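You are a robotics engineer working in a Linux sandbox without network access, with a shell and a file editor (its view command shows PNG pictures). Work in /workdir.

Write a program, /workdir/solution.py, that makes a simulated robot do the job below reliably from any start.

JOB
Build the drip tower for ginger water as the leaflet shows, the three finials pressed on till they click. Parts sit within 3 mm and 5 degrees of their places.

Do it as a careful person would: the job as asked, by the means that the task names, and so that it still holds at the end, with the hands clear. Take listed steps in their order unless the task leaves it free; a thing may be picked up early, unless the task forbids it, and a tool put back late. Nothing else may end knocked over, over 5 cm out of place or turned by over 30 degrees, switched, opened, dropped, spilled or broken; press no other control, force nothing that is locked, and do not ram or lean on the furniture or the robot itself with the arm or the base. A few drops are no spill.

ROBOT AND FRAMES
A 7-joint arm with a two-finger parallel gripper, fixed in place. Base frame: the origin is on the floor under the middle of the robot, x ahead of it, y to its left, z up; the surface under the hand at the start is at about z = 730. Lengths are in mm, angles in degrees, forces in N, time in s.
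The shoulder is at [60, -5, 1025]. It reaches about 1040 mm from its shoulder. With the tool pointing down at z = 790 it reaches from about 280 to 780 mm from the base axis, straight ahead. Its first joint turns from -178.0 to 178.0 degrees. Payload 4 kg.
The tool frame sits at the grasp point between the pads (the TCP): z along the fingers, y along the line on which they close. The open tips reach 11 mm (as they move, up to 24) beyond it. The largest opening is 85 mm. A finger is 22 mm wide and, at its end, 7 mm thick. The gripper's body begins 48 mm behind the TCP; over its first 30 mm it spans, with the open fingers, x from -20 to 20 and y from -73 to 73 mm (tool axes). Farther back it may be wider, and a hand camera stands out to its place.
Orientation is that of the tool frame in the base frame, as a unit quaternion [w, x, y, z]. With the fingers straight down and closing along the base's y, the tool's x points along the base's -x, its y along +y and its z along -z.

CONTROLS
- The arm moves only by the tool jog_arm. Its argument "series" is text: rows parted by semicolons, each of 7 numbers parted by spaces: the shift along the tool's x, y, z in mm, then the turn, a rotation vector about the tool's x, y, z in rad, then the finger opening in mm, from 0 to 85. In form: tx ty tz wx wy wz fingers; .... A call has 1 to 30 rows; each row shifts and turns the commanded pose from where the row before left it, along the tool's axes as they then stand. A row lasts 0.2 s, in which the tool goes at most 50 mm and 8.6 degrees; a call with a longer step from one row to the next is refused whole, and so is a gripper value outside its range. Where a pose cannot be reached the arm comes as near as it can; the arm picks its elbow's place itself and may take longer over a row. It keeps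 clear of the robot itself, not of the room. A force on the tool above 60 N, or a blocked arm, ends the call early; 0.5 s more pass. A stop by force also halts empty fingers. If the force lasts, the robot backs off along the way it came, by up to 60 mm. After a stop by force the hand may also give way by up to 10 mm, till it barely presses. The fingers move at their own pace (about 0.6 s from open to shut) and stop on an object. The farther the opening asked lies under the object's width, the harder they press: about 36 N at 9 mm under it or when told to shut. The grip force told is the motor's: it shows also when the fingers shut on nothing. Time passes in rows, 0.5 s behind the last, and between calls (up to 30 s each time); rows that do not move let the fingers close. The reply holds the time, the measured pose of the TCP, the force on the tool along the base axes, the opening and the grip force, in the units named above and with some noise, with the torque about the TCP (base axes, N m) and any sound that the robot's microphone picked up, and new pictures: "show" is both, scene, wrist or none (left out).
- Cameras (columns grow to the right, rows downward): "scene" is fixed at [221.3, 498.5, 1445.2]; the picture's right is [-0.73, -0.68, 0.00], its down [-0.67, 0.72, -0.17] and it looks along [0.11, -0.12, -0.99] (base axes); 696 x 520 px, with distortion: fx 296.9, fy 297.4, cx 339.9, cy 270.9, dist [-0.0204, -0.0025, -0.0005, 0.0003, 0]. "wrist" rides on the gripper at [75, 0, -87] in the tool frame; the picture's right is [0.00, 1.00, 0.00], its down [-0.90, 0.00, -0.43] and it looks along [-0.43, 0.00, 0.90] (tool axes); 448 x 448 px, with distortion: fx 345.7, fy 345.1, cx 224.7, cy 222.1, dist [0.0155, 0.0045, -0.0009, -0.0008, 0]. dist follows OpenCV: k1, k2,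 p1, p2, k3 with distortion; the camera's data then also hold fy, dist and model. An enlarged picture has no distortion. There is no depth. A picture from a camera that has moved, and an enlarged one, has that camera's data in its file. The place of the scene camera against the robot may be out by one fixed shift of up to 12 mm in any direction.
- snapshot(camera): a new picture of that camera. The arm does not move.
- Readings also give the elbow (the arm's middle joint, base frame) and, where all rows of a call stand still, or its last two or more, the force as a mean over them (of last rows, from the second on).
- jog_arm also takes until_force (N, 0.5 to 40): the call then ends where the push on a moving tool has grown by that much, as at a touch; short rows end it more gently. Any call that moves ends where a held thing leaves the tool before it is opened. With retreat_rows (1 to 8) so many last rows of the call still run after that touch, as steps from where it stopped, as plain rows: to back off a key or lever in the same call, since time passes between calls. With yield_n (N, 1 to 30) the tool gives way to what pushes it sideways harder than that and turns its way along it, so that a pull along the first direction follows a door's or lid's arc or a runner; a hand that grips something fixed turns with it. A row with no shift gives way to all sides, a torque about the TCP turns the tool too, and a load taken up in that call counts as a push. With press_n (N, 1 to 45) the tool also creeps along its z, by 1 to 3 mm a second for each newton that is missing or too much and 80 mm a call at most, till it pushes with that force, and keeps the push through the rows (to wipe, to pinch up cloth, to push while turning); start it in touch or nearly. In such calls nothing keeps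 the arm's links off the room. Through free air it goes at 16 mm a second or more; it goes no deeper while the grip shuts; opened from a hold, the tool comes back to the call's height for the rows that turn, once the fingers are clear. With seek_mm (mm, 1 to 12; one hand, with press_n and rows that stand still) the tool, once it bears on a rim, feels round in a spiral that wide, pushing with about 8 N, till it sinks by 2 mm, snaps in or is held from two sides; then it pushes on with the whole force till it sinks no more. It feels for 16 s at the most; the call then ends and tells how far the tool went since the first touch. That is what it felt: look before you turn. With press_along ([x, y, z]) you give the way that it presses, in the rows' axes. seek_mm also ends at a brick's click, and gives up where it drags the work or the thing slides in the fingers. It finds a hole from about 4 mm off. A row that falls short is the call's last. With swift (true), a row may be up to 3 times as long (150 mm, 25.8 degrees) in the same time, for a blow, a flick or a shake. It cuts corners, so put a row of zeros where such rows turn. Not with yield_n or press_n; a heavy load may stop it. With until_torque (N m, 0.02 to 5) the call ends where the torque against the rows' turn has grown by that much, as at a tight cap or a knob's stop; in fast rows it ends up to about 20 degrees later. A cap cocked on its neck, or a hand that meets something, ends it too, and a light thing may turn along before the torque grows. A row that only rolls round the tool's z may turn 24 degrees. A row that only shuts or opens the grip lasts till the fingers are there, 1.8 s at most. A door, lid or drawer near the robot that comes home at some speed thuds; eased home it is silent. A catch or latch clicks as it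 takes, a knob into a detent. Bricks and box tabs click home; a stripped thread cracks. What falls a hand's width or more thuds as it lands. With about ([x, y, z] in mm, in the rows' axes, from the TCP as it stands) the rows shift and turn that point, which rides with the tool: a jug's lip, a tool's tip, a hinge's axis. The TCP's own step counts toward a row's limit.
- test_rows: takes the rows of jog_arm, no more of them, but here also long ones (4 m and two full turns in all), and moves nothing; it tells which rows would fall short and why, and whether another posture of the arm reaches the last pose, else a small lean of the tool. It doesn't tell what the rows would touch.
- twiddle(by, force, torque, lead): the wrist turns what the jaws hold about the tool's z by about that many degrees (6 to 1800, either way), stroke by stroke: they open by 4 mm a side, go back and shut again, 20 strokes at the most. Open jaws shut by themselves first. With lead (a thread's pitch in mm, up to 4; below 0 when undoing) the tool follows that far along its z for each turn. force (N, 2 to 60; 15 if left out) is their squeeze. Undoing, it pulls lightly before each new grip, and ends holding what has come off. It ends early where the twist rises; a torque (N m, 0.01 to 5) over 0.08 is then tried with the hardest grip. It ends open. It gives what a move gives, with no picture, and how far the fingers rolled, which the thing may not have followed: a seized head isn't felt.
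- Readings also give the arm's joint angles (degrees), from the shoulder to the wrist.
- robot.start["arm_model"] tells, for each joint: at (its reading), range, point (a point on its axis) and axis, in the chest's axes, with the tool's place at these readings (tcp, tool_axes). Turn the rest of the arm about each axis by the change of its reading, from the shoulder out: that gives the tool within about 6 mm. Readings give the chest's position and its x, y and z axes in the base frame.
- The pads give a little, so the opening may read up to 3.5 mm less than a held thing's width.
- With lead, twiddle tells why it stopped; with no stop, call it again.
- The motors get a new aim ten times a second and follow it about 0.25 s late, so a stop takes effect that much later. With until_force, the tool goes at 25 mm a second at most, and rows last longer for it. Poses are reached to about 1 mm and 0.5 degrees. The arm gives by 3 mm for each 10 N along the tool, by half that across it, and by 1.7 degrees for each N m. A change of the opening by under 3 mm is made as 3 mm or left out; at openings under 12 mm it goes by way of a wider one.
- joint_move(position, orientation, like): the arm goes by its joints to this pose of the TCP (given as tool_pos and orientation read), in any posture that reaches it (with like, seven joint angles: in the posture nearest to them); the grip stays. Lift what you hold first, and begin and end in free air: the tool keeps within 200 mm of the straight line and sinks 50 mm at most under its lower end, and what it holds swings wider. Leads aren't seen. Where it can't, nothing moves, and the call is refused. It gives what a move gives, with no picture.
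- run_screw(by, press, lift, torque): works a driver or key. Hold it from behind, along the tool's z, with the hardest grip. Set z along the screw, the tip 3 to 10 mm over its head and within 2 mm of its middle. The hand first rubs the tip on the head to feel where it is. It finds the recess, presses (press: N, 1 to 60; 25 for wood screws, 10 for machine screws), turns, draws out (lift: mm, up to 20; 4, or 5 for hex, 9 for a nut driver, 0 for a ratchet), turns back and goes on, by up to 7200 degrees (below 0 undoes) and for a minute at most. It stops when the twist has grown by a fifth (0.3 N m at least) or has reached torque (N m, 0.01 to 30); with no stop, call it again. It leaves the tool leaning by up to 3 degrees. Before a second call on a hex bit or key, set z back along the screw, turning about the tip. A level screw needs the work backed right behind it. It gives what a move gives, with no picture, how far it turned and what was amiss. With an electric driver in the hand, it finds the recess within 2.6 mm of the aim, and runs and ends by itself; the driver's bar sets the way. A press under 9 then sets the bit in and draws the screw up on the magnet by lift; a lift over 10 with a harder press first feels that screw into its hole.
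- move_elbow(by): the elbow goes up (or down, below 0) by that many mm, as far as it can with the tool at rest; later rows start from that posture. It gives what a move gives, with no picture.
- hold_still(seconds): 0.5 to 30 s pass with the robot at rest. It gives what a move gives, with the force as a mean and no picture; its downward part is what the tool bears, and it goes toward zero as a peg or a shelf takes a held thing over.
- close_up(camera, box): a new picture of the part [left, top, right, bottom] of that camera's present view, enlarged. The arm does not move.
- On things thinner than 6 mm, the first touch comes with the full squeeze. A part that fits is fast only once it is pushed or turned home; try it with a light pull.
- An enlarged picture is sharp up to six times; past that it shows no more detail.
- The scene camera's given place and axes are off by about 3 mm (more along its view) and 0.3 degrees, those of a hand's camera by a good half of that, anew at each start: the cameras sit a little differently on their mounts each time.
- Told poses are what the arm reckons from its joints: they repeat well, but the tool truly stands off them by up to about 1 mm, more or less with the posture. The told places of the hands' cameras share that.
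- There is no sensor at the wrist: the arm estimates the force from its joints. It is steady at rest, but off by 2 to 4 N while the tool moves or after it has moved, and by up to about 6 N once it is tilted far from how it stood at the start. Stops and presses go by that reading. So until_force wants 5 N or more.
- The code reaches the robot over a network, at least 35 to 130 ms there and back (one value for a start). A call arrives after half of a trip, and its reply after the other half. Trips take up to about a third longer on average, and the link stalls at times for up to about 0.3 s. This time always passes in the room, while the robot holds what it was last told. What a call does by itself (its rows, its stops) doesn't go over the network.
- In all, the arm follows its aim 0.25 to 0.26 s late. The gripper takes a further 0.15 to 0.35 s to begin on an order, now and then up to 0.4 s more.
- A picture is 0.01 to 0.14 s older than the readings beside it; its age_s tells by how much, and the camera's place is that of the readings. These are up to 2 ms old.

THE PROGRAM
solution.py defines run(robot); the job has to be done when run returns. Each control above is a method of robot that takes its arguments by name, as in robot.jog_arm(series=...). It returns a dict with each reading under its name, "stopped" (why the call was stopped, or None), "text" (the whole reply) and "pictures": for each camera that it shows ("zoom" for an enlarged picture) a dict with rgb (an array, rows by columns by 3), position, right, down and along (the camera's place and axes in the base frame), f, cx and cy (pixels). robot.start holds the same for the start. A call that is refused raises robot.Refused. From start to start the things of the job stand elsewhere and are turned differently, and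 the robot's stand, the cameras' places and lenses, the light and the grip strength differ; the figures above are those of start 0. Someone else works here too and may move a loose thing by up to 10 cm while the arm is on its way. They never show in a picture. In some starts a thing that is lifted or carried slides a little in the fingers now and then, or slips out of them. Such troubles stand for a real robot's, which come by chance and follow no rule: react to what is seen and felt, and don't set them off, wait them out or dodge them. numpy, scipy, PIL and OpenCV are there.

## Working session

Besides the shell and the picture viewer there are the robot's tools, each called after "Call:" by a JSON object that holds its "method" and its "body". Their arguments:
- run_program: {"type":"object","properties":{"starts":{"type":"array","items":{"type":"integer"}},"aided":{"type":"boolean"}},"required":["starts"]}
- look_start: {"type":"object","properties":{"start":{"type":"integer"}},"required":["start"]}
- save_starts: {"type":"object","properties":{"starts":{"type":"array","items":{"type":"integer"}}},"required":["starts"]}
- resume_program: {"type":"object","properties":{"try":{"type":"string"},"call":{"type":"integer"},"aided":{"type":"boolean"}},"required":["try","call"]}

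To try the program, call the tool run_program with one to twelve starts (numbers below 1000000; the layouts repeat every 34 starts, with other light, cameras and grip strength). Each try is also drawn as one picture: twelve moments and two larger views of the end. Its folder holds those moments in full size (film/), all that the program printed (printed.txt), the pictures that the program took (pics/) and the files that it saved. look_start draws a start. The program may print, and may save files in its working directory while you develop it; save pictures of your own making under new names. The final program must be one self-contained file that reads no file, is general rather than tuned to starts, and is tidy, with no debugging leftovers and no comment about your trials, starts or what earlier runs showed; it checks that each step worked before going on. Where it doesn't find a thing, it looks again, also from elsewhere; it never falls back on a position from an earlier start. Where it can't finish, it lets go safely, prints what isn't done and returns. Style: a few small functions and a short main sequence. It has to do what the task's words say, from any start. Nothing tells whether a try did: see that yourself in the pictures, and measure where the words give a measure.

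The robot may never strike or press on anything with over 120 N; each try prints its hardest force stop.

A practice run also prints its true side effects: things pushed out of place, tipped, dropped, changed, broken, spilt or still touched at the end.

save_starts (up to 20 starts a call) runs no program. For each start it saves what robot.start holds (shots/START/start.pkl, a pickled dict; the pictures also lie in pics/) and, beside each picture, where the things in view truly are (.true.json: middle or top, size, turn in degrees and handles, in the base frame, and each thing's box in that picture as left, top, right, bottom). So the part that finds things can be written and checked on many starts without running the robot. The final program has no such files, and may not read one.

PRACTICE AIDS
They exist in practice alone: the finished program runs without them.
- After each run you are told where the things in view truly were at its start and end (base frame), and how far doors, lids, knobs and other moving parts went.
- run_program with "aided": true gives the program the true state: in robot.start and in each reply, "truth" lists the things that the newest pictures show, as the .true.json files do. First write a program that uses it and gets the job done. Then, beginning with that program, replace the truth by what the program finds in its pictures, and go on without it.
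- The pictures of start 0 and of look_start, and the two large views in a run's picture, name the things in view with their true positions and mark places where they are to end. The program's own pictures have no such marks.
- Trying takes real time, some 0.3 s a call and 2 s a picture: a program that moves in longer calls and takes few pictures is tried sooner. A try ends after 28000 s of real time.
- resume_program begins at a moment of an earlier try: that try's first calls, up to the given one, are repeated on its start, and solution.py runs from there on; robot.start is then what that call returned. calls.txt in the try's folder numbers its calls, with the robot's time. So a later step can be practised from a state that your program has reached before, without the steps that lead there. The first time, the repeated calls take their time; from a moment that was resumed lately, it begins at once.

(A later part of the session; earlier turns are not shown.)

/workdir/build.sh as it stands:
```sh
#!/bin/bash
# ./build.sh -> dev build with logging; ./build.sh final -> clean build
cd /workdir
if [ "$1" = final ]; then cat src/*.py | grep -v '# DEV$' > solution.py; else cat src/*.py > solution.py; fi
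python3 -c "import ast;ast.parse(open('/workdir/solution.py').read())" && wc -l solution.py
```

```bash
cd /workdir && ./build.sh && wc -l src/*.py solution.py && cat src/g_build.py
```

```text
1627 solution.py
   292 src/a_shapes.py
   212 src/b_vision.py
   219 src/c_find.py
   213 src/d_hand.py
    55 src/e_arm.py
   238 src/f_bench.py
   379 src/g_build.py
    19 src/h_dev.py
  1627 solution.py
  3254 total


# ---------------------------------------------------------------- picking up

PICK_RISE, PLACE_RISE, HOVER = 100, 70, 25


def at_release(seat):
    return Thing(seat.shape, shifted(seat.pose, DROPS.get(seat.shape, 0) * UP))


def plan_transfer(parts, seat, things, holds, limit=40, avoid=()):
    """The easiest way to bring one of the parts to the seat: its cost, and the part, hold and tool pose for picking it up."""
    best, around = (limit, None), [thing for thing in things if thing not in parts]
    for hold in holds:
        spent = hold.cost + best_tool(hold, at_release(seat), around, PLACE_RISE, best[0] - hold.cost)[0]
        for part in parts:
            cost, tool = best_tool(hold, part, [thing for thing in things if thing is not part], PICK_RISE, best[0] - spent, avoid)
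            if tool is not None:
                best = spent + cost, (part, hold, tool)
    log("plan cost %.1f" % best[0]) if avoid != () else 0  # DEV
    return best


def stopovers(shape, at):
    """The poses in which to let go of a part that rests like this, each with the pose that it then comes to.

    It is left as it is or turned a good way towards upright; a flat part is let go on its edge and falls onto its foot.
    """
    tilt, upright = slant(at), pose(TABLE * UP)
    standing = [(upright, upright)] * int(shape not in POSTS and (tilt < 15 or shape.width_at(1) > 20))
    if tilt < 15:
        return standing
    same = [(shape.resting(tilt),) * 2]
    if shape in (LID, FILTER):
        return same + [(shape.resting(45), upright)]
    return same + standing + [(shape.resting(90),) * 2] * int(tilt > 110)


def resting_places(bench, part):
    """The stopovers for a part at the clear spots of the table."""
    shape = part.shape
    for (spot, room), rests in product(bench.spots, stopovers(shape, part.pose)):
        for turn in TURNS[::3] if on_its_side(rests[0]) or shape is DECK else TURNS[:1]:
            stop, after = (Thing(shape, pose(spot) @ turn @ rest) for rest in rests)
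            if room > shape.reach + 5 and gap(stop.hull() + 10 * UP, bench.others(part)) > 11:
                yield stop, after


def hems_in(bench, other, parts, seat, holds):
    """Whether another part touches one of the parts, or keeps the hand from bringing it to the seat."""
    if other.shape not in PARTS or min(apart(other.middle, part.middle) for part in parts) > 200:
        return False
    touches = any(other.distance(part.hull()).min() < 12 for part in parts)
    return touches or bool(plan_transfer(parts, seat, bench.others(other), holds)[1])


def plan_detour(bench, parts, seat):
    """The easiest way to lay aside a part that cannot reach the seat in one go, or one that hems it in: the stop and the grip."""
    best, onward = (80, None), usable_holds(at_release(seat), holds_for(seat.shape), bench.tower, PLACE_RISE)
    for part in bench.loose:
        if part in parts or hems_in(bench, part, parts, seat, onward):
            around = bench.others(part)
            rough = list(rough_holds(part)) if slant(part.pose) > 15 else []
            first = sorted(usable_holds(part, holds_for(part.shape) + rough, around, PICK_RISE), key=lambda hold: hold.cost)
            for stop, after in resting_places(bench, part) if first else ():
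                later = plan_transfer([after] if part in parts else parts, seat, around + [after], onward)[0]
                later += slant(after.pose) / 10 if part in parts else 5
                cost, grip = plan_transfer([part], stop, bench.things, first, best[0] - later)
                best = (later + cost, (stop, grip)) if grip else best
    log("detour cost %.1f" % best[0], best[1] and (best[1][0].shape.name, best[1][0].middle, slant(best[1][0].pose), best[1][1][1].rough))  # DEV
    return best[1]


def sight(bench, part):
    """Looks at a part at rest and corrects its pose; returns the move that this took."""
    views, others = [bench.look(part.middle, part.shape.reach + 15)], bench.others(part)
    shift = slide(views, [part], 14 if on_its_side(part.pose) else 8, others)[0]
    move, support = refine(views, [part.moved(shift)], freedom_of(part), others)
    log("  sight %.2f" % support, carry(move @ shift, part.middle) - part.middle, "t%.1f" % slant(move @ part.pose)); dev_look(bench, views[0], "sight", part.moved(move @ shift))  # DEV
    if support < LIKELY:
        bench.forget(part)
        raise Trouble(f"the {part.shape.name} is not where it was")
    part.pose = move @ shift @ part.pose
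    return move @ shift


def guesses_in_hand(view, tool, part):
    """Where a held part may have gone to, each with its freedom along the tool's axes, a reach for its edges and a bonus.

    A slim or clear part hardly shows its distance from the camera, so that it is rather taken to have stayed or slid straight down.
    """
    pitch = 0 if part.shape is FINIAL else 4
    freedom = [3, 3, 3, 3, 4, 4] if part.shape is DECK else [3, 0.3, 3, 0.3, pitch + 0.1, 0.3]
    turned = [part.moved(tool @ spin("y", angle) @ inverse(tool)) for angle in range(-10 * pitch, 10 * pitch + 1, 5)]
    shift, _, slid = max(((*slide([view], [guess], 25, axes=tool[:3, [0, 2]].T), guess) for guess in turned), key=lambda entry: entry[1])
    guesses = [(part, freedom, 2, 0.05), (slid.moved(shift), freedom, 2, 0)]
    if part.shape is DECK:
        guesses += [(part.moved(tool @ spin("z", yaw) @ inverse(tool)), freedom, 6, 0) for yaw in (-9, 0, 9)]
    if part.shape.radius < 20 or part.shape.colour == "glass":
        sunk = part.moved(slide([view], [part], 25, axes=UP[None])[0])
        guesses += [(part, [0.3] * 3 + [0.1] * 3, 2, 0.2), (sunk, [0.3] * 3 + [0.1] * 3, 2, 0.15)]
    return guesses


def check_hold(bench):
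    """Measures how the part sits between the pads."""
    held, tool, fits = bench.held, bench.arm.at, []
    if held.hold.rough:
        return
    view = bench.look(carry(tool, held.middle), held.shape.reach + 15)
    for part, freedom, reach, bonus in guesses_in_hand(view, tool, held.moved(tool)):
        for reach in (reach, 2):
            move, support = refine([view], [part], freedom, axes=tool[:3, :3], reach=reach)
            part = part.moved(move)
        fits.append((support + bonus, support, inverse(tool) @ part.pose))
    _, support, seen = max(fits, key=lambda fit: fit[0])
    change = seen @ inverse(held.pose); log("  hold", "#%d" % np.argmax([f[0] for f in fits]), *("%.2f" % f[1] for f in fits), carry(change, held.middle) - held.middle, np.degrees(Rotation.from_matrix(change[:3, :3]).as_rotvec()), "foot", seen[:3, 3] - held.pose[:3, 3], "w", bench.arm.reply["width"]); dev_look(bench, view, "hold", Thing(held.shape, seen))  # DEV
    if support < POSSIBLE:
        raise Trouble(f"the {held.shape.name} cannot be made out between the fingers")
    held.pose = seen


def pick_up(bench, part, hold, tool):
    log("pick", part.shape.name, part.middle, "tilt %.0f lean %.0f" % (180 - slant(tool), 180 - slant(hold.tool)), hold.tool[:3, 3])  # DEV
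    arm, part.pose = bench.arm, tool @ inverse(hold.tool)
    arm.fingers(hold.opening)
    bench.travel(shifted(tool, PICK_RISE * UP))
    above = part.hull()[:, 2].max() + 10 - carry(tool, hand_points(hold.opening))[:, 2].min()
    for rise in (above, 0):
        tool = sight(bench, part) @ tool
        if not bench.move([shifted(tool, (arm.aim[2, 3] - tool[2, 3]) * UP), shifted(tool, rise * UP)], step=5, until_force=9):
            tips = carry(arm.at, [[0, side * (hold.opening / 2 + 4), tip_reach(hold.opening)] for side in (1, -1)])
            bench.bumps += [Thing(BUMP, pose(tip - BUMP.height * UP)) for tip in tips]
            raise Trouble(f"the fingers met something by the {part.shape.name}")
    if np.linalg.norm(carry(sight(bench, part), tool[:3, 3]) - tool[:3, 3]) > 4:
        raise Trouble(f"the {part.shape.name} shifted between the fingers")
    width = arm.fingers(0)
    log("  width", width, hold.width, arm.at[:3, 3] - tool[:3, 3])  # DEV
    if not (0.45 * hold.width if hold.rough else hold.width - 4) < width < hold.width + 4:
        arm.fingers(hold.opening)
        raise Trouble(f"the fingers did not close on the {part.shape.name}")
    bench.forget(part)
    bench.held = Held(part, arm.at, hold, width)
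    bench.move([shifted(arm.aim, 20 * UP)], step=7)
    bench.move([shifted(tool, PICK_RISE * UP)], step=20)
    check_hold(bench)


# ---------------------------------------------------------------- setting down

PROBES = [(0, 0, 0)] + [carry(spin("z", angle + side), [radius, 0, 0])
                        for radius, angles in ((1.8, (0, 60, 120)), (3.6, (0, 30, 150, 60, 120, 90)))
                        for angle in angles for side in (0, 180)]


def bring_over(bench, seat, depth):
    """Carries the held part to just over its seat, turned as suits the hand."""
    held = bench.held
    tool = best_tool(held.as_held(), at_release(seat), bench.things, PLACE_RISE, spare=0.5)[1]
    if tool is None:
        raise Trouble(f"the {seat.shape.name} cannot be set down as it is held")
    seat.pose = shifted(tool @ held.pose, -DROPS.get(seat.shape, 0) * UP)
    bench.travel(shifted(tool, PLACE_RISE * UP))
    check_hold(bench)
    bench.move([shifted(seat.pose @ inverse(held.pose), (depth + HOVER) * UP)], step=10)


def check_seat(bench, seat, depth):
    """Measures where the seat is by the parts that make it up, or by the whole tower if they are hidden, and moves both to match."""
    near = [thing for thing in bench.tower if thing.distance(seat.hull()).min() < 25]
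    for mates, span in ((near, 55), (bench.tower, 120)):
        view, others = bench.look(seat.pose[:3, 3] + depth * UP, span), bench.things + [bench.held.moved(bench.arm.at)]
        move, support = refine([view], mates, [1.5, 1.5, 0.01, 0.01, 0.01, 0.01], others)
        log("  seat %.2f" % support, move[:3, 3], "drift", bench.drift + move[:3, 3]); dev_look(bench, view, "seat", [t.moved(move) for t in mates])  # DEV
        if support > POSSIBLE:
            bench.drift = (bench.drift + carry(move, seat.middle) - seat.middle) * (bench.tower[0] not in near)
            for thing in bench.tower + [seat]:
                thing.pose = move @ thing.pose
            return
    raise Trouble("the tower is not where it was")


def centred(bench, seat):
    """The seat, moved within its play towards where the base puts it, so that the stack does not creep sideways."""
    play = 0 if seat.shape in (*POSTS, DECK, FINIAL) else 0.9
    return Thing(seat.shape, shifted(seat.pose, -unit(bench.drift) * min(np.linalg.norm(bench.drift), play)))


def lower(bench, goal, depth, drop=0):
    """Lowers the tool gently till it bears on something, or down to the drop; returns how far short of the goal it is held."""
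    arm, foot = bench.arm, np.zeros(3) if bench.held is None else bench.held.pose[:3, 3]
    for height, step in ((depth + 4, 5), (depth - 5, 1), (3, 2.5), (-20, 1)):
        height, start = max(height, drop or height), arm.aim[2, 3] - goal[2, 3]
        if start > height + 0.1 and not bench.move([shifted(goal, height * UP)], step=step, until_force=8):
            log("  in", arm.at[:3, 3] - goal[:3, 3], arm.reply["contact_force"], "" if arm.reply["stopped"] else "SHORT")  # DEV
            if apart(arm.at[:3, 3], goal[:3, 3]) > 7:
                raise Trouble("the hand does not get over the seat")
            return arm.at[2, 3] - goal[2, 3]
        if height > depth:
            log("  lag", carry(arm.at, foot) - carry(arm.aim, foot))  # DEV
            goal = shifted(goal, (carry(arm.aim, foot) - carry(arm.at, foot)) * [1, 1, 0])
            bench.move([shifted(goal, (height - 1) * UP)], until_force=8)
    if not drop:
        raise Trouble("nothing was felt where the seat should be")
    return 0


def set_down(bench, seat, depth, drop=0):
    """Brings the held part into its seat, trying again round about where it comes to rest on the rim, and lets go."""
    for probe in PROBES:
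        goal = seat.pose @ inverse(bench.held.pose)
        goal = shifted(goal, carry(spin("z", bearing(goal[:, 0])), probe))
        bench.move([shifted(goal, (depth + HOVER) * UP)], step=10)
        if lower(bench, goal, depth, drop) < min(0.6 * depth, 7):
            opening, bench.held = bench.held.hold.opening, None
            bench.arm.fingers(opening)
            bench.move([shifted(bench.arm.aim, PLACE_RISE * UP)], step=10)
            return
        bench.move([shifted(bench.arm.aim, HOVER * UP)], step=10)
        check_hold(bench)
    raise Trouble(f"the {seat.shape.name} does not go into its seat")


def lay_aside(bench, stop, depth):
    bring_over(bench, stop, depth)
    set_down(bench, stop, depth)
    bench.identify(stop) if on_its_side(stop.pose) else bench.loose.append(stop)


def put_back(bench):
    """Returns the held part to where it was taken from."""
    origin = bench.held.origin
    bench.travel(shifted(origin.pose @ inverse(bench.held.pose), PLACE_RISE * UP))
    set_down(bench, origin, 30)


def press_home(bench, finial):
    """Presses a finial down with the lowest edge of the shut finger tips, harder and harder till it snaps on."""
    arm, snaps, top = bench.arm, bench.arm.snaps, finial.pose[:3, 3] + FINIAL.height * UP
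    goals = (facing(top, lean, 0, tip_reach(0)) @ pose([min(lean, 11), 0, 0]) for lean in range(0, 64, 4))
    goal = next((goal for goal in goals if joints_for(shifted(goal, 2 * HOVER * UP), 4) is not None), None)
    if goal is None:
        raise Trouble("the finial is out of reach")
    arm.fingers(0)
    bench.travel(shifted(goal, 2 * HOVER * UP))
    lower(bench, goal, 3)
    start = arm.aim
    for push in range(3, 61, 3):
        if arm.snaps > snaps or arm.reply["contact_force"][2] > 50 or np.linalg.norm(arm.at[:3, 3] - start[:3, 3]) > 6:
            break
        arm.send([np.r_[-1.5 * start[2, :3], 0, 0, 0]] * 2)
        arm.aim = shifted(start, -push * UP)
    log("  pressed %.0f" % (180 - slant(goal)), arm.at[:3, 3] - goal[:3, 3], "%.1f" % (arm.at[2, 3] - arm.aim[2, 3]), arm.reply["contact_force"], arm.snaps > snaps)  # DEV
    bench.move([start, shifted(start, 2 * HOVER * UP)], step=10)
    arm.fingers(40)


def shows_seated(bench, view, part):
    move = refine([view], [part], [1.5, 1.5, 1.5, 1.5, 1.5, 1], bench.things)[0]
    score = likeness([view], part.moved(move), bench.things)
    log("  placed %.2f" % score, carry(move, part.middle) - part.middle, "t%.1f" % slant(move), "c%.2f" % colour_share([view], part.moved(move), bench.things)); dev_look(bench, view, "placed", part.moved(move))  # DEV
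    return score > LIKELY


def top_shows(bench):
    """Whether a picture shows the tower's last part in its seat, from where the hand is or else from the sides."""
    part = bench.tower[-1]
    span = part.shape.reach + 25
    if np.linalg.norm(bench.arm.at[:3, 3] - part.middle) < 200 and shows_seated(bench, bench.look(part.middle, span), part):
        return True
    return sum(shows_seated(bench, view, part) for view in bench.inspect(part.middle, span)) > 1


# ---------------------------------------------------------------- the job

ATTEMPTS = 8


def seat_for(bench, number):
    shape, place, _ = STEPS[number]
    return Thing(shape, bench.tower[0].pose @ pose(place))


def fetch(bench, seat, tried):
    """Picks up a part for the seat with a grip unlike those tried before, by way of a clear spot if need be."""
    for limit in (14, 25, 40, 40):
        parts = [thing for thing in bench.loose if thing.shape is seat.shape]
        if not parts:
            raise Trouble(f"no {seat.shape.name} is to be seen")
        grip = plan_transfer(parts, seat, bench.things, holds_for(seat.shape), limit + 4 * len(tried), tried)[1]
        if grip:
            tried.append(grip[2])
            return pick_up(bench, *grip)
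        detour = plan_detour(bench, parts, seat)
        if detour:
            pick_up(bench, *detour[1])
            lay_aside(bench, detour[0], 10)
    raise Trouble(f"no grip on the {seat.shape.name} leaves the hand room")


def install(bench, seat, depth, tried):
    fetch(bench, seat, tried)
    bring_over(bench, seat, depth)
    if seat.shape is not DECK:
        check_seat(bench, seat, depth)
    set_down(bench, centred(bench, seat), depth, DROPS.get(seat.shape, 0))
    bench.tower.append(seat)


def take_stock(bench, number, attempt):
    """Frees the hand and looks over the table. A part let go at its seat counts as set if it shows there and nowhere else."""
    at_seat = len(bench.tower) > number + 1
    if bench.held is not None:
        put_back(bench)
    elif bench.tower and not at_seat:
        at_seat = apart(bench.arm.at[:3, 3], seat_for(bench, number).middle) < 50
    if at_seat:
        seat = seat_for(bench, number)
        bench.tower[number + 1:] = [Thing(copy(seat.shape), seat.pose)]  # in the hand's way, yet still searched for
    bench.survey(offset=(0, 5, -5, 10)[attempt % 4])
    if at_seat:
        absent, bench.tower[-1].shape = missing(seat.shape, bench.things), seat.shape
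        if not (absent and top_shows(bench)):
            bench.tower.pop()


def back_off(bench):
    bench.arm.jog(raised(bench.arm.aim, bench.arm.aim[2, 3] + PLACE_RISE)[1:], step=10)


def carry_out(bench, number):
    """Does one of the leaflet's steps, afresh after each trouble; returns whether the part is in its seat."""
    shape, _, depth = STEPS[number]
    tried, snaps, bench.bumps = [], bench.arm.snaps, []
    for attempt in range(ATTEMPTS):
        if attempt % 4 == 0:
            bench.duds, bench.least = [], LIKELY if attempt else CLEAR
        try:
            if attempt or not number:
                take_stock(bench, number, attempt)
            if len(bench.tower) == number + 1:
                install(bench, seat_for(bench, number), depth, tried)
            for presses_left in (3, 2, 1, 0):
                if not top_shows(bench):
                    raise Trouble(f"the {shape.name} does not show in its seat")
                if shape is not FINIAL or bench.arm.snaps > snaps or not presses_left:
                    return True
                press_home(bench, bench.tower[-1])
        except (Trouble, bench.robot.Refused) as trouble:
            print(f"Trouble: {trouble}.")
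            log("TROUBLE", trouble, bench.arm.reply["time"], bench.arm.at[:3, 3]); dev_dump()  # DEV
            back_off(bench)
    return False


def empty_hand(bench):
    """Puts a held part back or, failing that, lowers it onto whatever is under it."""
    try:
        put_back(bench)
    except (Trouble, bench.robot.Refused):
        bench.arm.jog([shifted(bench.arm.aim, (TABLE - bench.arm.aim[2, 3]) * UP)], step=5, until_force=8)
        bench.arm.fingers(min(85, bench.arm.reply["width"] + 12))


def run(robot):
    bench, undone = Bench(robot), []
    bench.arm.jog(raised(bench.arm.aim, 1060))
    for number in range(len(STEPS)):
        log("==", PARTS[number].name, bench.arm.reply["time"])  # DEV
        if not carry_out(bench, number):
            undone.append("still to be set are: " + ", ".join(part.name for part in PARTS[number:]))
            break
    if bench.arm.snaps < STOCK[FINIAL]:
        undone.append(f"only {bench.arm.snaps} of the finials clicked")
    if bench.held is not None:
        empty_hand(bench)
    back_off(bench)
    print("Not done: " + "; ".join(undone) + "." if undone else "The drip tower is built.")
```

```bash
cd /workdir && cat src/d_hand.py src/e_arm.py
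```

```text
# ---------------------------------------------------------------- the shape and reach of the arm

SHOULDER = np.array([60.0, 0.0, 1025.0])
UPPER_ARM, FOREARM, HAND = 420.8, 314.4, 309.4


def tip_reach(opening):
    """How far the finger tips stand beyond the tool's point at this opening."""
    return np.sqrt(57.0 ** 2 - (opening / 2 - 6.5) ** 2) - 33.0


def finger_blocks(opening):
    """The fingers as outlines of (y, z) in the tool's frame, each with half its width: pad, then links."""
    half, tip = opening / 2, tip_reach(opening)
    pad = [(half, tip), (half + 7, tip), (half + 7, tip - 5), (half + 13, tip - 8), (half + 13, tip - 38), (half, tip - 38)]
    links = [(half, tip - 38), (half + 28, tip - 43), (58 + 0.4 * half, -72), (42, -92), (6, -60)]
    return [(np.array(corners) * [side, 1], wide) for corners, wide in ((pad, 11), (links, 19)) for side in (1, -1)]


def prism(corners, wide, spacing):
    """Points on an outline of (y, z) that is drawn out along x to both sides."""
    sides = zip(corners, np.roll(corners, -1, 0))
    around = np.vstack([np.linspace(a, b, int(np.linalg.norm(b - a) / spacing) + 1, endpoint=False) for a, b in sides])
    return np.vstack([np.c_[np.full(len(around), x), around] for x in np.linspace(-wide, wide, int(2 * wide / spacing) + 2)])


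def block(front, back, wide, low, high):
    corners = np.array([(wide, low), (wide, high), (-wide, high), (-wide, low)], float)
    return prism(corners, abs(front - back) / 2, 12) + [(front + back) / 2, 0, 0]


HAND_BODY = np.vstack([block(30, -30, 42, -48, -100), block(101, 58, 26, -79, -120), block(-38, -63, 23, -81, -124),
                       block(78, 30, 46, -136, -170), *(circle(42, z, 15)[0] for z in range(-100, -350, -22))])


@lru_cache(maxsize=None)
def hand_points(opening):
    return np.vstack([prism(corners, wide, 6 if wide < 15 else 11) for corners, wide in finger_blocks(opening)] + [HAND_BODY])


def joints_for(tool, spare=0):
    """The joint angles that reach this pose with the elbow up, or None; spare keeps them further from their limits."""
    wrist = tool[:3, 3] - HAND * tool[:3, 2] - SHOULDER
    span = np.linalg.norm(wrist)
    if not 290 < span < 729 - 1.5 * spare or np.hypot(*wrist[:2]) < 90 or abs(bearing(wrist)) > 120:
        return None
    swing = np.arctan2(wrist[1], wrist[0])
    lift = np.arccos(wrist[2] / span) - np.arccos((UPPER_ARM ** 2 + span ** 2 - FOREARM ** 2) / (2 * UPPER_ARM * span))
    bend = np.pi - np.arccos((UPPER_ARM ** 2 + FOREARM ** 2 - span ** 2) / (2 * UPPER_ARM * FOREARM))
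    rest = Rotation.from_euler("ZY", [swing, lift + bend]).as_matrix().T @ tool[:3, :3] * [-1, -1, 1]
    angles = np.degrees([swing, lift, 0, bend, -np.arctan2(rest[1, 2], rest[0, 2]), np.arccos(np.clip(rest[2, 2], -1, 1)),
                         -np.arctan2(rest[2, 1], -rest[2, 0])])
    return angles if 12 < angles[5] < 116 - spare and abs(angles[4]) < 120 and abs(angles[6]) < 172 - 4 * spare else None


def tool_for(angles):
    """The tool's pose at these joint angles, and points along the forearm."""
    swing, lift, _, bend, turn, nod, roll = angles
    elbow = pose(SHOULDER) @ spin("ZY", swing, lift) @ pose(UPPER_ARM * UP) @ spin("y", bend)
    tool = elbow @ pose(FOREARM * UP) @ spin("ZYZ", -turn, nod, 180 - roll) @ pose(HAND * UP)
    return tool, carry(elbow, np.outer(np.linspace(0, FOREARM, 9), UP))


def gap(points, things):
    """The least distance of the points from the things and from the table, as far as it is under 40."""
    rows = np.ascontiguousarray(points.T)
    low, high = rows.min(1), rows.max(1)
    least = min(low[2] - TABLE + 2, 40)
    for thing in things:
        middle, reach = thing.middle, thing.shape.reach + max(least, 0) + 5
        if (middle > low - reach).all() and (middle < high + reach).all():
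            near = points[((rows - middle[:, None]) ** 2).sum(0) < reach ** 2]
            least = min(least, thing.distance(near).min(initial=least))
    return least


def clearance(tools, points, things):
    """The least room for the forearm and for points that ride with the tool, over these poses; below 0 out of reach."""
    postures = [joints_for(tool) for tool in tools]
    if any(angles is None for angles in postures):
        return -50
    forearm = np.vstack([tool_for(angles)[1] for angles in postures[::2]])
    room = min((thing.distance(forearm).min() - 65 for thing in things if thing.middle[2] > 850), default=40)
    return min(room, gap(np.vstack([carry(tool, points) for tool in tools]), things))


# ---------------------------------------------------------------- planning grips and ways

TURNS = np.array([spin("z", angle) for angle in range(0, 360, 15)])


class Hold:
    """A way to hold a part: the tool's pose in the part's frame, the width between the pads, and how awkward it is.

    In a rough hold the part may turn as the pads close, so that it only serves to move the part out of a tight place.
    """

    def __init__(self, shape, tool, width, cost, rough=False):
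        self.tool, self.width, self.cost, self.rough = tool, round(width), cost, rough
        self.opening = self.width + (7 if rough else 8 if shape is FILTER else 12)


def deck_holds(lean):
    """A deck is pinched between its large hole and an edge, with the pads' lowest corners just clear of its underside."""
    slope, way = np.tan(np.radians(abs(lean))) + 1e-6, 1 if lean > 0 else -1
    behind, ahead = 9.3 * slope, min(22 * np.cos(np.radians(lean)), 9.3 / slope)  # the pad's span in the hole, from that corner
    chord = np.sqrt(18 ** 2 - (behind + ahead) ** 2 / 4)
    for heading, side, cost in ((0, 74, 0), (90, 66, 0.3), (270, 66, 0.3), (180, 44, 0.8)):
        for flip in (0, 180):
            middle = pose(AXIS) @ spin("z", heading) @ pose([0, (side + chord) / 2, 1.5]) @ spin("z", flip)
            corner = middle @ pose([way * (behind - ahead) / 2, 0, 0]) @ spin("y", 180 - lean)
            yield Hold(DECK, corner @ pose([-11 * way, 0, -tip_reach(side - chord)]), side - chord, cost + (lean / 20) ** 2)


def round_holds(shape, lean):
    """A turned part is held across its axis; leaning pads hold it with their lower corners.

    To be turned over it is held with the middle of the tips, no deeper than keeps them off the table when it is on its side.
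    """
    sine, cosine = abs(np.sin(np.radians(lean))), abs(np.cos(np.radians(lean)))
    pinches = [(np.clip(lean / 4, -6, 6), 5, 0)] * (abs(lean) < 75)
    if sine > 0.55:
        deepest = min(12 * sine ** 2, (shape.radius - 11 * cosine - 2.5 * sine ** 2) / sine)
        pinches += [(0, deepest, 1 + 4 / max(deepest, 0.3))] + [(0, deepest / 2, 3)] * int(deepest > 8)
    for rank, height in enumerate(shape.grips):
        width = max(shape.width_at(level) for level in np.arange(height, min(height + 15, shape.height)))
        for aside, deep, cost in (pinch for pinch in pinches if pinch[1] > 0.3):
            tool = pose((height + 5) * UP) @ spin("y", 180 - lean) @ pose([-aside, 0, deep - tip_reach(width)])
            yield Hold(shape, tool, width, cost + 0.4 * rank + 0.2 * (lean > 0))


@lru_cache(maxsize=None)
def holds_for(shape):
    if shape is DECK:
        return [hold for lean in sorted(range(-48, 49, 6), key=abs) for hold in deck_holds(lean)]
    return [hold for lean in sorted(range(-144, 145, 8), key=abs) for hold in round_holds(shape, lean)]


def rough_holds(part):
    """Holds on a part that has fallen over: anywhere across a post, else across the middle from any direction."""
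    hull, heading = part.hull() - part.middle, spin("z", bearing(part.pose[:, 2]))
    turns, offsets = (TURNS[::12], range(-45, 46, 15)) if part.shape in POSTS else (TURNS, [0])
    for turn, offset, lean, aside in product(heading @ turns, offsets, range(-48, 49, 12), (-3, 3)):
        across, sine, cosine = hull @ turn[:3, 1], np.sin(np.radians(lean)), np.cos(np.radians(lean))
        width, deep = np.ptp(across), min(10, (-hull[:, 2].min() - 11 * abs(sine) + aside * sine - 2) / cosine)
        if width < 76 and deep > 2:
            middle = pose(part.middle) @ turn @ pose([offset, across.max() - width / 2, 0]) @ spin("y", 180 - lean)
            tool = inverse(part.pose) @ middle @ pose([-aside, 0, deep - tip_reach(width)])
            oblique = abs(np.sin(2 * np.radians(bearing(turn[:, 0]) - bearing(heading[:, 0]))))
            yield Hold(part.shape, tool, width, 4 + 6 * oblique + 10 / deep + abs(offset) / 30, rough=True)


def column(tool, height):
    return [shifted(tool, rise * UP) for rise in np.linspace(0, 1, 7) ** 1.5 * height]


def best_tool(hold, part, things, rise, limit=np.inf, avoid=(), spare=3):
    """The cost and the best tool pose for this hold on a part, with room to come and go from straight above.

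    There is no pose if none costs less than the limit.
    """
    options, best = [], (limit, None)
    tools = part.pose @ TURNS[:1 if part.shape is DECK else None] @ hold.tool
    tilts, skews = np.degrees(np.arccos(np.clip(-tools[:, 2, 2], -1, 1))), abs(tools[:, 2, 1])
    costs = (tilts / 22) ** 2 + 3 * skews + sum(4 * np.maximum(0, tools[:, :3, 1] @ other[:3, 1]) ** 4 for other in avoid)
    for index in np.flatnonzero((costs < limit) & (skews < 0.25) & (tilts < 100)):
        angles = joints_for(tools[index], spare)
        if angles is not None and angles[1] > -10 and joints_for(shifted(tools[index], rise * UP), spare) is not None:
            options.append((costs[index] + (angles[6] / 130) ** 2 + max(0, 35 - angles[3]) / 10, tools[index]))
    for cost, tool in sorted(options, key=lambda option: option[0]):
        room = clearance([tool], hand_points(hold.width), things) if cost < best[0] else -50
        if room > spare - 1.5:
            room = min(room, clearance(column(tool, rise), hand_points(hold.opening), things + [part]))
        if room > spare - 1.5 and cost + max(0, 5 - room) < best[0]:
            best = cost + max(0, 5 - room), tool
    return best


def usable_holds(part, holds, things, rise):
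    return [hold for hold in holds if best_tool(hold, part, things, rise, 40)[1] is not None]


def raised(tool, height):
    """Poses from this one straight up to a height, drawn in towards the shoulder where they would be out of reach."""
    way = [tool]
    while way[-1][2, 3] < height:
        inward = unit((SHOULDER - way[-1][:3, 3]) * [1, 1, 0])
        steps = (shifted(way[-1], 20 * UP + pull * inward) for pull in range(0, 60, 5))
        way.append(next((step for step in steps if joints_for(step, 2) is not None), None))
        if way[-1] is None:
            return way[:-1]
    return way


def way_between(start, goal, points, things):
    """The lowest clear way: up, across by the joints, and down."""
    ways = []
    for height in range(880, 1240, 40):
        up, down = raised(start, height), raised(goal, height)[::-1]
        ends = [joints_for(up[-1]), joints_for(down[0])]
        if ends[0] is not None and ends[1] is not None:
            count = int(max(abs(ends[1] - ends[0]).max() / 6, np.linalg.norm(up[-1][:3, 3] - down[0][:3, 3]) / 25)) + 2
            across = [tool_for(angles)[0] for angles in np.linspace(*ends, count)]
            lowest = min(carry(tool, points)[:, 2].min() for tool in across) - TABLE - 125
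            ways.append((min(lowest, clearance(across, points, things) - 30, clearance(up + down, points, things) - 1), up, across, down))
            if ways[-1][0] >= 0:
                break
    room, *way = max(ways, key=lambda entry: entry[0], default=(-50,))
    if room < -20:
        raise Trouble("there is no clear way for the hand")
    return way


# ---------------------------------------------------------------- moving the arm

class Arm:
    """The robot, with the pose it was last sent to (aim) and the pose it reads (at)."""

    def __init__(self, robot):
        self.robot, self.opening, self.snaps = robot, 85, 0
        self.note(robot.start)
        self.aim = self.at

    def note(self, reply):
        self.reply = reply
        self.snaps += any(sound in str(reply.get("heard")) for sound in ("snap", "click"))
        log("  HEARD", reply["heard"], reply["time"]) if reply.get("heard") else 0  # DEV
        self.at = pose(reply["tool_pos"], Rotation.from_quat(np.roll(reply["orientation"], -1)).as_matrix())

    def send(self, rows, **options):
        series = ";".join(" ".join(f"{value:.5f}" for value in (*row, self.opening)) for row in rows)
        self.note(self.robot.jog_arm(series=series, **options))

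    def jog(self, way, step=35, **options):
        """Moves through the poses in straight lines; returns whether it came to the end."""
        rows = []
        for goal in way:
            change = inverse(self.aim) @ goal
            turn = Rotation.from_matrix(change[:3, :3]).as_rotvec()
            count = int(max(np.linalg.norm(change[:3, 3]) / step, np.linalg.norm(turn) / 0.13)) + 1
            rows += [np.r_[Rotation.from_rotvec(-turn * row / count).apply(change[:3, 3]), turn] / count for row in range(count)]
            self.aim = goal
        for first in range(0, len(rows), 30):
            self.send(rows[first:first + 30], **options)
            if self.reply["stopped"]:
                break
        arrived = not self.reply["stopped"] and np.linalg.norm(self.at[:3, 3] - self.aim[:3, 3]) < 6
        if not arrived:
            self.aim = self.at
        return arrived

    def settle(self, tool):
        """Takes up the elbow-up posture at a pose in free air; returns whether it could."""
        try:
            self.note(self.robot.joint_move(position=tool[:3, 3].tolist(), like=joints_for(tool).tolist(),
                                            orientation=np.roll(Rotation.from_matrix(tool[:3, :3]).as_quat(), 1).tolist()))
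        except self.robot.Refused:
            return False
        self.aim = self.at if self.reply["stopped"] else tool
        return not self.reply["stopped"]

    def fingers(self, opening):
        """Sets the opening and returns the width that the fingers come to."""
        self.opening = opening
        self.send(np.zeros((1, 6)))
        return self.reply["width"]
```

```bash
cd /workdir && cat src/f_bench.py src/h_dev.py; cat dev/mc.py; cat dev/t52.py
```

```text
# ---------------------------------------------------------------- keeping track of the table

ROUND_SHAPES = [shape for shape in STOCK if isinstance(shape, Round)]
SIDE_VIEWS = ((15, -70), (15, 70), (35, 0), (0, 0), (-5, -45), (-5, 45), (0, -100), (0, 100))  # lean and roll of the tool


def facing(point, lean, roll, distance):
    """The tool pointing at a point from a distance, leaning away from the shoulder and rolled about its own axis."""
    return pose(point) @ spin("ZYZ", bearing(point - SHOULDER) + 180, 180 + lean, roll) @ pose(-distance * UP)


class Held(Thing):
    """A part between the pads, with its pose in the tool's frame."""

    def __init__(self, part, tool, hold, width):
        super().__init__(part.shape, inverse(tool) @ part.pose)
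        self.origin, self.hold, self.width = part, hold, width
        if part.shape is not DECK:
            self.pose = shifted(self.pose, -self.middle * [0, 1, 0])

    def as_held(self):
        hold = copy(self.hold)
        hold.tool = inverse(self.pose)
        return hold


class Bench:
    """The arm with its camera, and the things known to be on the table."""

    def __init__(self, robot):
        self.robot, self.arm = robot, Arm(robot)
        self.tint = self.correction = self.table = None
        self.offsets = []  # of the camera's told place from where the tool's readings put it
        self.loose, self.tower = [], []  # the leaflet comes first in loose, the base in tower
        self.held, self.last_seen = None, {}
        self.spots, self.duds = [], []  # places that are clear, and places that only looked like a part
        self.bumps, self.least = [], CLEAR  # unseen things that were felt, and the likeness that a close look must show
        self.drift = np.zeros(3)  # of the last seat from where the base puts it
        first = self.view(self.noted(robot.start["pictures"]["wrist"]))
        self.lens, self.mount, self.frame = first.lens, inverse(self.arm.at) @ first.told, np.array(first.free.shape[::-1])

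    @property
    def things(self):
        return self.tower + self.loose + self.bumps

    def others(self, part):
        return [thing for thing in self.things if thing is not part]

    def forget(self, thing):
        self.loose.remove(thing)
        self.last_seen[thing.shape] = thing.middle

    def noted(self, picture):
        self.offsets.append(picture["position"] - carry(self.arm.at, CAMERA))
        return picture, self.arm.at, self.arm.reply["width"]

    def shot(self, point=None, span=None):
        """A picture from the hand, enlarged round a point if one is given, with the tool's pose and opening."""
        if point is None:
            return self.noted(self.robot.snapshot(camera="wrist")["pictures"]["wrist"])
        seen = self.lens @ carry(inverse(self.arm.at @ self.mount), point)
        half = int(np.clip(span * self.lens[0, 0] / seen[2], self.frame.min() / 10, self.frame.min() / 2 - 1))
        middle = np.clip(seen[:2] / seen[2], half, self.frame - half - 1).astype(int)
        return self.noted(self.robot.close_up(camera="wrist", box=np.r_[middle - half, middle + half].tolist())["pictures"]["zoom"])

    def view(self, shot):
        return View(*shot, self.tint, np.median(self.offsets, axis=0), self.correction)

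    def look(self, point=None, span=None):
        return self.view(self.shot(point, span))

    def riding(self):
        """Points all over the hand and what it holds, in the tool's frame."""
        points = hand_points(round(self.arm.reply["width"]))
        return points if self.held is None else np.vstack([points, self.held.hull()])

    def move(self, way, **options):
        arrived = self.arm.jog(way, **options)
        log("  move", arrived, self.arm.at[:3, 3], self.arm.reply["stopped"], self.arm.reply["contact_force"], self.arm.reply["width"], self.arm.reply["time"]) if not arrived and "until_force" not in options else 0  # DEV
        if self.held is not None and (self.arm.reply["width"] < self.held.width - 5 or "left the tool" in str(self.arm.reply["stopped"])):
            shape, self.held = self.held.shape, None
            self.last_seen[shape] = self.arm.at[:3, 3]
            raise Trouble(f"the {shape.name} slipped out of the fingers")
        return arrived

    def travel(self, goal):
        up, across, down = way_between(self.arm.aim, goal, self.riding(), self.things)
        arrived = self.move(up[1:] + across[1:])
        if not (self.arm.settle(down[0]) or arrived) or not self.move(down[1:]):
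            raise Trouble("the arm was held up on its way")

    def can_stand(self, tool):
        return clearance([tool], self.riding(), self.things) > 25

    def can_see(self, tool, point, blockers):
        way = unit(carry(tool, CAMERA) - point)
        return tool[2, 3] > TABLE + 200 and gap(point + np.outer(np.arange(25, 280, 5), way), blockers) > 10

    def inspect(self, point, span, angles=SIDE_VIEWS, count=3, blockers=()):
        """Enlarged pictures of a point, from the first few (lean, roll) of the tool that have room and a free sight."""
        views = []
        for lean, roll in angles:
            tools = (facing(point, lean + more, roll, distance) for more in (0, 10, 20, 30) for distance in (190, 260, 330))
            tool = next((tool for tool in tools if self.can_see(tool, point, blockers) and self.can_stand(tool)), None)
            if tool is not None and len(views) < count:
                self.travel(tool)
                views.append(self.look(point, span))
        return views

    def overview(self, offset):
        """Pictures of the whole table from two arcs above it."""
        shots = []
        self.arm.fingers(85)
        for radius, bearings in ((400, np.linspace(80, -58, 7)), (660, np.linspace(-62, 78, 9))):
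            for angle in bearings + offset:
                spot = SHOULDER * [1, 1, 0] + carry(spin("z", angle), [radius, 0, 0])
                tools = (facing(spot + height * UP, 20, 0, 0) for height in (1070, 1130, 1190))
                tool = next(filter(self.can_stand, tools), None)
                if tool is not None:
                    self.travel(tool) if self.things or not self.arm.settle(tool) else None
                    shots.append(self.shot())
        return shots

    def calibrate(self, base):
        """Finds how the camera really sits on the hand, from how the base seems to shift as the hand turns round it."""
        views = self.inspect(base.middle, 105, ((5, -120), (5, 0), (5, 120), (20, 60), (20, -60)), 5)
        seen = []
        for view in views:
            fit = base.moved(slide([view], [base], 10)[0])
            move, support = refine([view], [fit], [5, 5, 5, 1, 1, 2])
            seen += [(view.told, carry(inverse(view.told) @ move @ fit.pose, BASE.hull()))] * int(support > 0.35)
        if len(seen) < 4:
            raise Trouble("the base is not where it was")

        def parts(guess):
            return twist(guess[:6] * [2, 2, 2, 0.003, 0.003, 0.003]), base.pose @ pose([*guess[6:8], 0]) @ spin("z", guess[8])

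        def misfit(guess):
            correction, place = parts(guess)
            errors = [carry(told @ correction, points) - carry(place, BASE.hull()) for told, points in seen]
            return np.r_[np.ravel(errors) / (0.3 * np.sqrt(len(errors[0]))), guess[:6]]

        fit = least_squares(misfit, np.zeros(9))
        log("calibrate", fit.x * [2, 2, 2, .3, .3, .3, 1, 1, 1], "cost %.1f" % fit.cost, len(seen))  # DEV
        self.correction, base.pose = parts(fit.x)

    def has_room(self, thing, among):
        return beyond_table(self.table, thing.middle) < 10 and not any(overlap(thing, other) for other in among)

    def find(self, views, chart, shapes, least):
        """Adds the missing things of these shapes that plainly stand on the table; returns the doubtful ones.

        Glass is always doubtful, and so is a finial: from afar it looks the same on its head, and much like the lid's knob.
        """
        fits = []
        for shape in (shape for shape in shapes if missing(shape, self.things)):
            guesses = (entry for entry in standing_guesses(chart, shape, self.things) if self.has_room(entry[0][0], self.things))
            count = 12 if shape in POSTS else STOCK[shape] + 3
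            fits += [best_fit(views, *entry, self.things) for entry in islice(guesses, count)]
        log("found", *("%s %.2f %s|" % (t.shape.name, s, t.pose[:3, 3].round()) for s, t in fits if t in likeliest(fits, self.things, least)))  # DEV
        self.loose += likeliest([fit for fit in fits if fit[1].shape not in (FINIAL, CARAFE, TANK)], self.things, least)
        return [thing for score, thing in sorted(fits, key=lambda fit: -fit[0]) if score > POSSIBLE]

    def identify(self, guess):
        """Looks closely at a doubtful thing, and adds it if it proves to be a missing one, upright or fallen."""
        if not missing(guess.shape, self.things) or not self.has_room(guess, self.things):
            return
        views = self.inspect(guess.middle, guess.shape.reach + 30, blockers=self.tower)
        shapes = [shape for shape in ROUND_SHAPES if missing(shape, self.things)]
        fits = [best_fit(views, [standing_at(shape, guess.middle, self.things)], 15, self.things) for shape in shapes]
        sure = [thing.shape for thing in likeliest(fits, self.things, SURE)]
        for shape in (shape for shape in shapes if not sure or shape is sure[0] is FINIAL):
            fits += fallen_fits(views, shape, guess.middle, self.things)
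        log("  identify", guess.shape.name, guess.middle, *("%s %.2f %s t%.0f|" % (t.shape.name, s, t.middle.round(), slant(t.pose)) for s, t in sorted(fits, key=lambda f: -f[0])[:4])); [dev_look(self, v, "identify", guess) for v in views[:3]]  # DEV
        found = likeliest([max(fits, key=lambda fit: fit[0])], self.things, self.least)
        self.loose += found
        self.duds += [guess.middle] * (not found)

    def find_fallen(self, views, shape):
        """Looks into the patches of the shape's colour that no known thing accounts for, first near where it was last seen."""
        backdrops = [thing for thing in self.things if thing.shape in (BASE, DECK, RACK) and thing.shape.colour not in shape.colour]
        hidden = [thing for thing in self.things if thing not in backdrops or shape.colour == "glass"]
        patches = Chart([view.without(hidden, self.table) for view in views]).patches(shape)
        guesses = [fallen_at(shape, at[:3, 3], shape.lies[0], self.things) for at in islice(patches, 40)]
        near = [guess for guess in guesses if apart(guess.middle, self.last_seen.get(shape, SHOULDER)) < 140]
        for group, count in ((near, 3), (guesses, 3)):
            fresh = (guess for guess in group if self.has_room(guess, self.things) and all(apart(guess.middle, dud) > 20 for dud in self.duds))
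            for guess in islice(fresh, count):
                self.identify(guess)

    def still_there(self, views, thing, least):
        views = best_views(views, thing.middle)
        return bool(views) and likeness(views, thing, self.things) > least

    def top_plate(self):
        return [thing for thing in self.tower if isinstance(thing.shape, Plate)][-1]

    def locate_tower(self, views):
        """Finds the tower by its highest plate, which at first is the base."""
        plate, chart = self.top_plate() if self.tower else Thing(BASE, pose(TABLE * UP)), Chart(views, 1400, 4.0)
        height = plate.pose[2, 3]
        places = chart.boxes(chart.colour(plate.shape.colour, height + plate.shape.height), *plate.shape.size[:2])
        guesses = ([Thing(plate.shape, shifted(at, (height - TABLE) * UP) @ turn) for turn in TURNS[::6]] for at in places)
        fits = [best_fit(views, group, 8, self.loose) for group in islice((group for group in guesses if self.has_room(group[0], self.loose[:1])), 4)]
        score, seen = max(fits, key=lambda fit: fit[0], default=(0, None))
        log("base %.2f" % score)  # DEV
        if score < LIKELY:
            raise Trouble("the base is not to be seen")
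        level = pose([*seen.pose[:2, 3], height]) @ spin("z", bearing(seen.pose[:, 0]))
        self.tower = [thing.moved(level @ inverse(plate.pose)) for thing in self.tower or [plate]]

    def survey(self, offset):
        """Looks over the whole table, forgets what is no longer where it was, and finds what is missing."""
        shots = self.overview(offset)
        self.tint = table_tint([shot[0] for shot in shots])
        views = [self.view(shot) for shot in shots]
        coarse = Chart(views, 1400, 4.0)
        if self.table is None:
            self.table, self.loose = coarse.table_edges(), [coarse.leaflet()]
        if self.correction is None:
            self.locate_tower(views)
            self.calibrate(self.tower[0])
            for view in views:
                view.camera = view.told @ self.correction
        elif not self.still_there(views, self.top_plate(), SURE):
            self.locate_tower(views + self.inspect(self.top_plate().middle, 300))
        doubted = [thing for thing in self.loose[1:] if not self.still_there(views, thing, SURE)]
        for thing in doubted:
            self.forget(thing)
        self.spots = coarse.clear_spots()
        self.find(views, coarse, [DECK, RACK], LIKELY)
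        for thing in self.find(views, Chart(views), ROUND_SHAPES, SURE) + doubted:
            self.identify(thing) if thing.shape in ROUND_SHAPES else None
        for shape in ROUND_SHAPES:
            if missing(shape, self.things):
                self.find_fallen(views, shape)
import pickle, sys  # DEV
run0, LOOKS, DUMPS = run, [], []  # DEV
def dev_dump():  # DEV
    tb, out = sys.exc_info()[2], []  # DEV
    while tb:  # DEV
        out.append((tb.tb_frame.f_code.co_name, {k: flat(v) for k, v in tb.tb_frame.f_locals.items() if flat(v) is not None})); tb = tb.tb_next  # DEV
    pickle.dump(out, open("crash%d.pkl" % len(DUMPS), "wb")); DUMPS.append(1)  # DEV
def run(robot):  # DEV
    try: run0(robot)  # DEV
    except Exception: dev_dump(); raise  # DEV
    finally: pickle.dump(LOOKS, open("looks.pkl", "wb"))  # DEV
def flat(v):  # DEV
    if isinstance(v, Thing): return ("T", v.shape.name, v.pose.copy())  # DEV
    if isinstance(v, Bench): return dict(tower=flat(v.tower), loose=flat(v.loose), aim=v.arm.aim, spots=v.spots, held=flat(v.held))  # DEV
    if isinstance(v, (list, tuple)): return [flat(x) for x in v]  # DEV
    return v if isinstance(v, (np.ndarray, int, float, str)) else None  # DEV
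def dev_look(bench, view, tag, extra=None):  # DEV
    LOOKS.append(dict(tag=tag, lens=view.lens, told=view.told, correction=bench.correction, offset=np.median(bench.offsets, axis=0), at=bench.arm.at, width=bench.arm.reply["width"], tint=bench.tint, extra=flat(extra), time=bench.arm.reply["time"], **flat(bench)))  # DEV
ATTEMPTS = 6  # DEV
from crash import *
import data
data.log=lambda *a:None
S=pickle.load(open('scenes.pkl','rb'))
def case(seed):
    rng=np.random.default_rng(seed)
    while True:
        d,n,tower,loose,spots,extra,table=S[rng.integers(len(S))]; shape=PARTS[n]
        if shape is DECK or (n<14 and rng.random()<0.5): continue
        b=Bench.__new__(Bench); b.tower,b.loose,b.spots,b.bumps,b.table=un(tower),un(loose),spots,[],table; e=un(extra)
        b.loose=[t for t in b.loose if not(t.shape is shape and apart(t.middle,e.middle)<12)]
        opts=[(a,0.7/len(shape.lies)) for a in shape.lies]+([] if shape in POSTS else [(0,.15)])+([] if shape in (*POSTS,FINIAL,LID,FILTER) else [(180,.15)])
        p=np.array([o[1] for o in opts]); ang=opts[rng.choice(len(opts),p=p/p.sum())][0]
        way=carry(spin('z',rng.uniform(0,360)),[1,0,0]); far=abs(rng.normal(0,110)); turn=spin('z',rng.uniform(0,360)); best=None
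        for r in np.arange(0,far+2,2):
            t=Thing(shape,pose(e.middle*[1,1,0]+way*r)@turn@shape.resting(ang))
            free=min(o.distance(t.hull()).min() for o in b.things if apart(o.middle,t.middle)<400)>0.3
            if free: best=t
            elif best is not None: break
        if best is None or beyond_table(table,best.middle)>-8: continue
        b.loose.append(best); return d,n,b,best
def solve(b,n):
    seat=seat_for(b,n); steps=[]
    for limit in (14,25,40,40,18,29,44,44):
        parts=[t for t in b.loose if t.shape is seat.shape]
        c,g=plan_transfer(parts,seat,b.things,holds_for(seat.shape),limit)
        if g: return True,steps+['direct %.0f'%c]
        d=plan_detour(b,parts,seat)
        if not d:
            steps.append('none')
            if limit>=40: return False,steps
            continue
        stop,(part,hold,tool)=d
        after=Thing(stop.shape,pose([*stop.middle[:2],TABLE])) if abs(slant(stop.pose)-45)<1 and stop.shape in (LID,FILTER) else stop
        steps.append('%s>t%.0f%s'%('' if part.shape is seat.shape else part.shape.name,slant(stop.pose),'r' if hold.rough else ''))
        b.loose.remove(part); b.loose.append(after)
    return False,steps
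if __name__=='__main__':
    for seed in (eval(sys.argv[1])):
        d,n,b,part=case(seed); t0=time.time()
        near=min(b.others(part),key=lambda o:o.distance(part.hull()).min())
        b.loose=[t for t in b.loose if t is part or t.shape is not part.shape or n in (1,2,10,11,14,15) and False or t.shape is not part.shape] if False else b.loose
        # the other parts of the same kind count as used up
        keep=[t for t in b.loose if t.shape is part.shape and t is not part]
        b.loose=[t for t in b.loose if t not in keep]
        ok,steps=solve(b,n)
        print(seed,'OK ' if ok else 'BAD',d,n,part.shape.name,part.middle.round(),'t%.0f'%slant(part.pose),'r%.0f'%apart(part.middle,SHOULDER),'near %s %.0f'%(near.shape.name,near.distance(part.hull()).min()),steps,'%.0fs'%(time.time()-t0),flush=True)
from mc import *
d,n,b,part=case(65); seat=seat_for(b,n)
print([(s[:2],round(r),round(apart(s,SHOULDER))) for s,r in b.spots])
b.loose.remove(part)
for spot,_ in b.spots[:4]:
  for yaw in range(0,360,90):
    p=Thing(LID,pose(spot)@spin('z',yaw)@LID.resting(146))
    H=usable_holds(p,holds_for(LID),b.things,PICK_RISE)
    print(spot[:2],yaw,sorted({round(slant(h.tool)) for h in H}))
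for spot,_ in b.spots[:2]:
  for yaw in range(0,360,90):
    p=Thing(LID,pose(spot)@spin('z',yaw)@LID.resting(45))
    H=usable_holds(p,holds_for(LID),b.things,PICK_RISE)
    print('45',spot[:2],yaw,sorted({round(slant(h.tool)) for h in H}))
```

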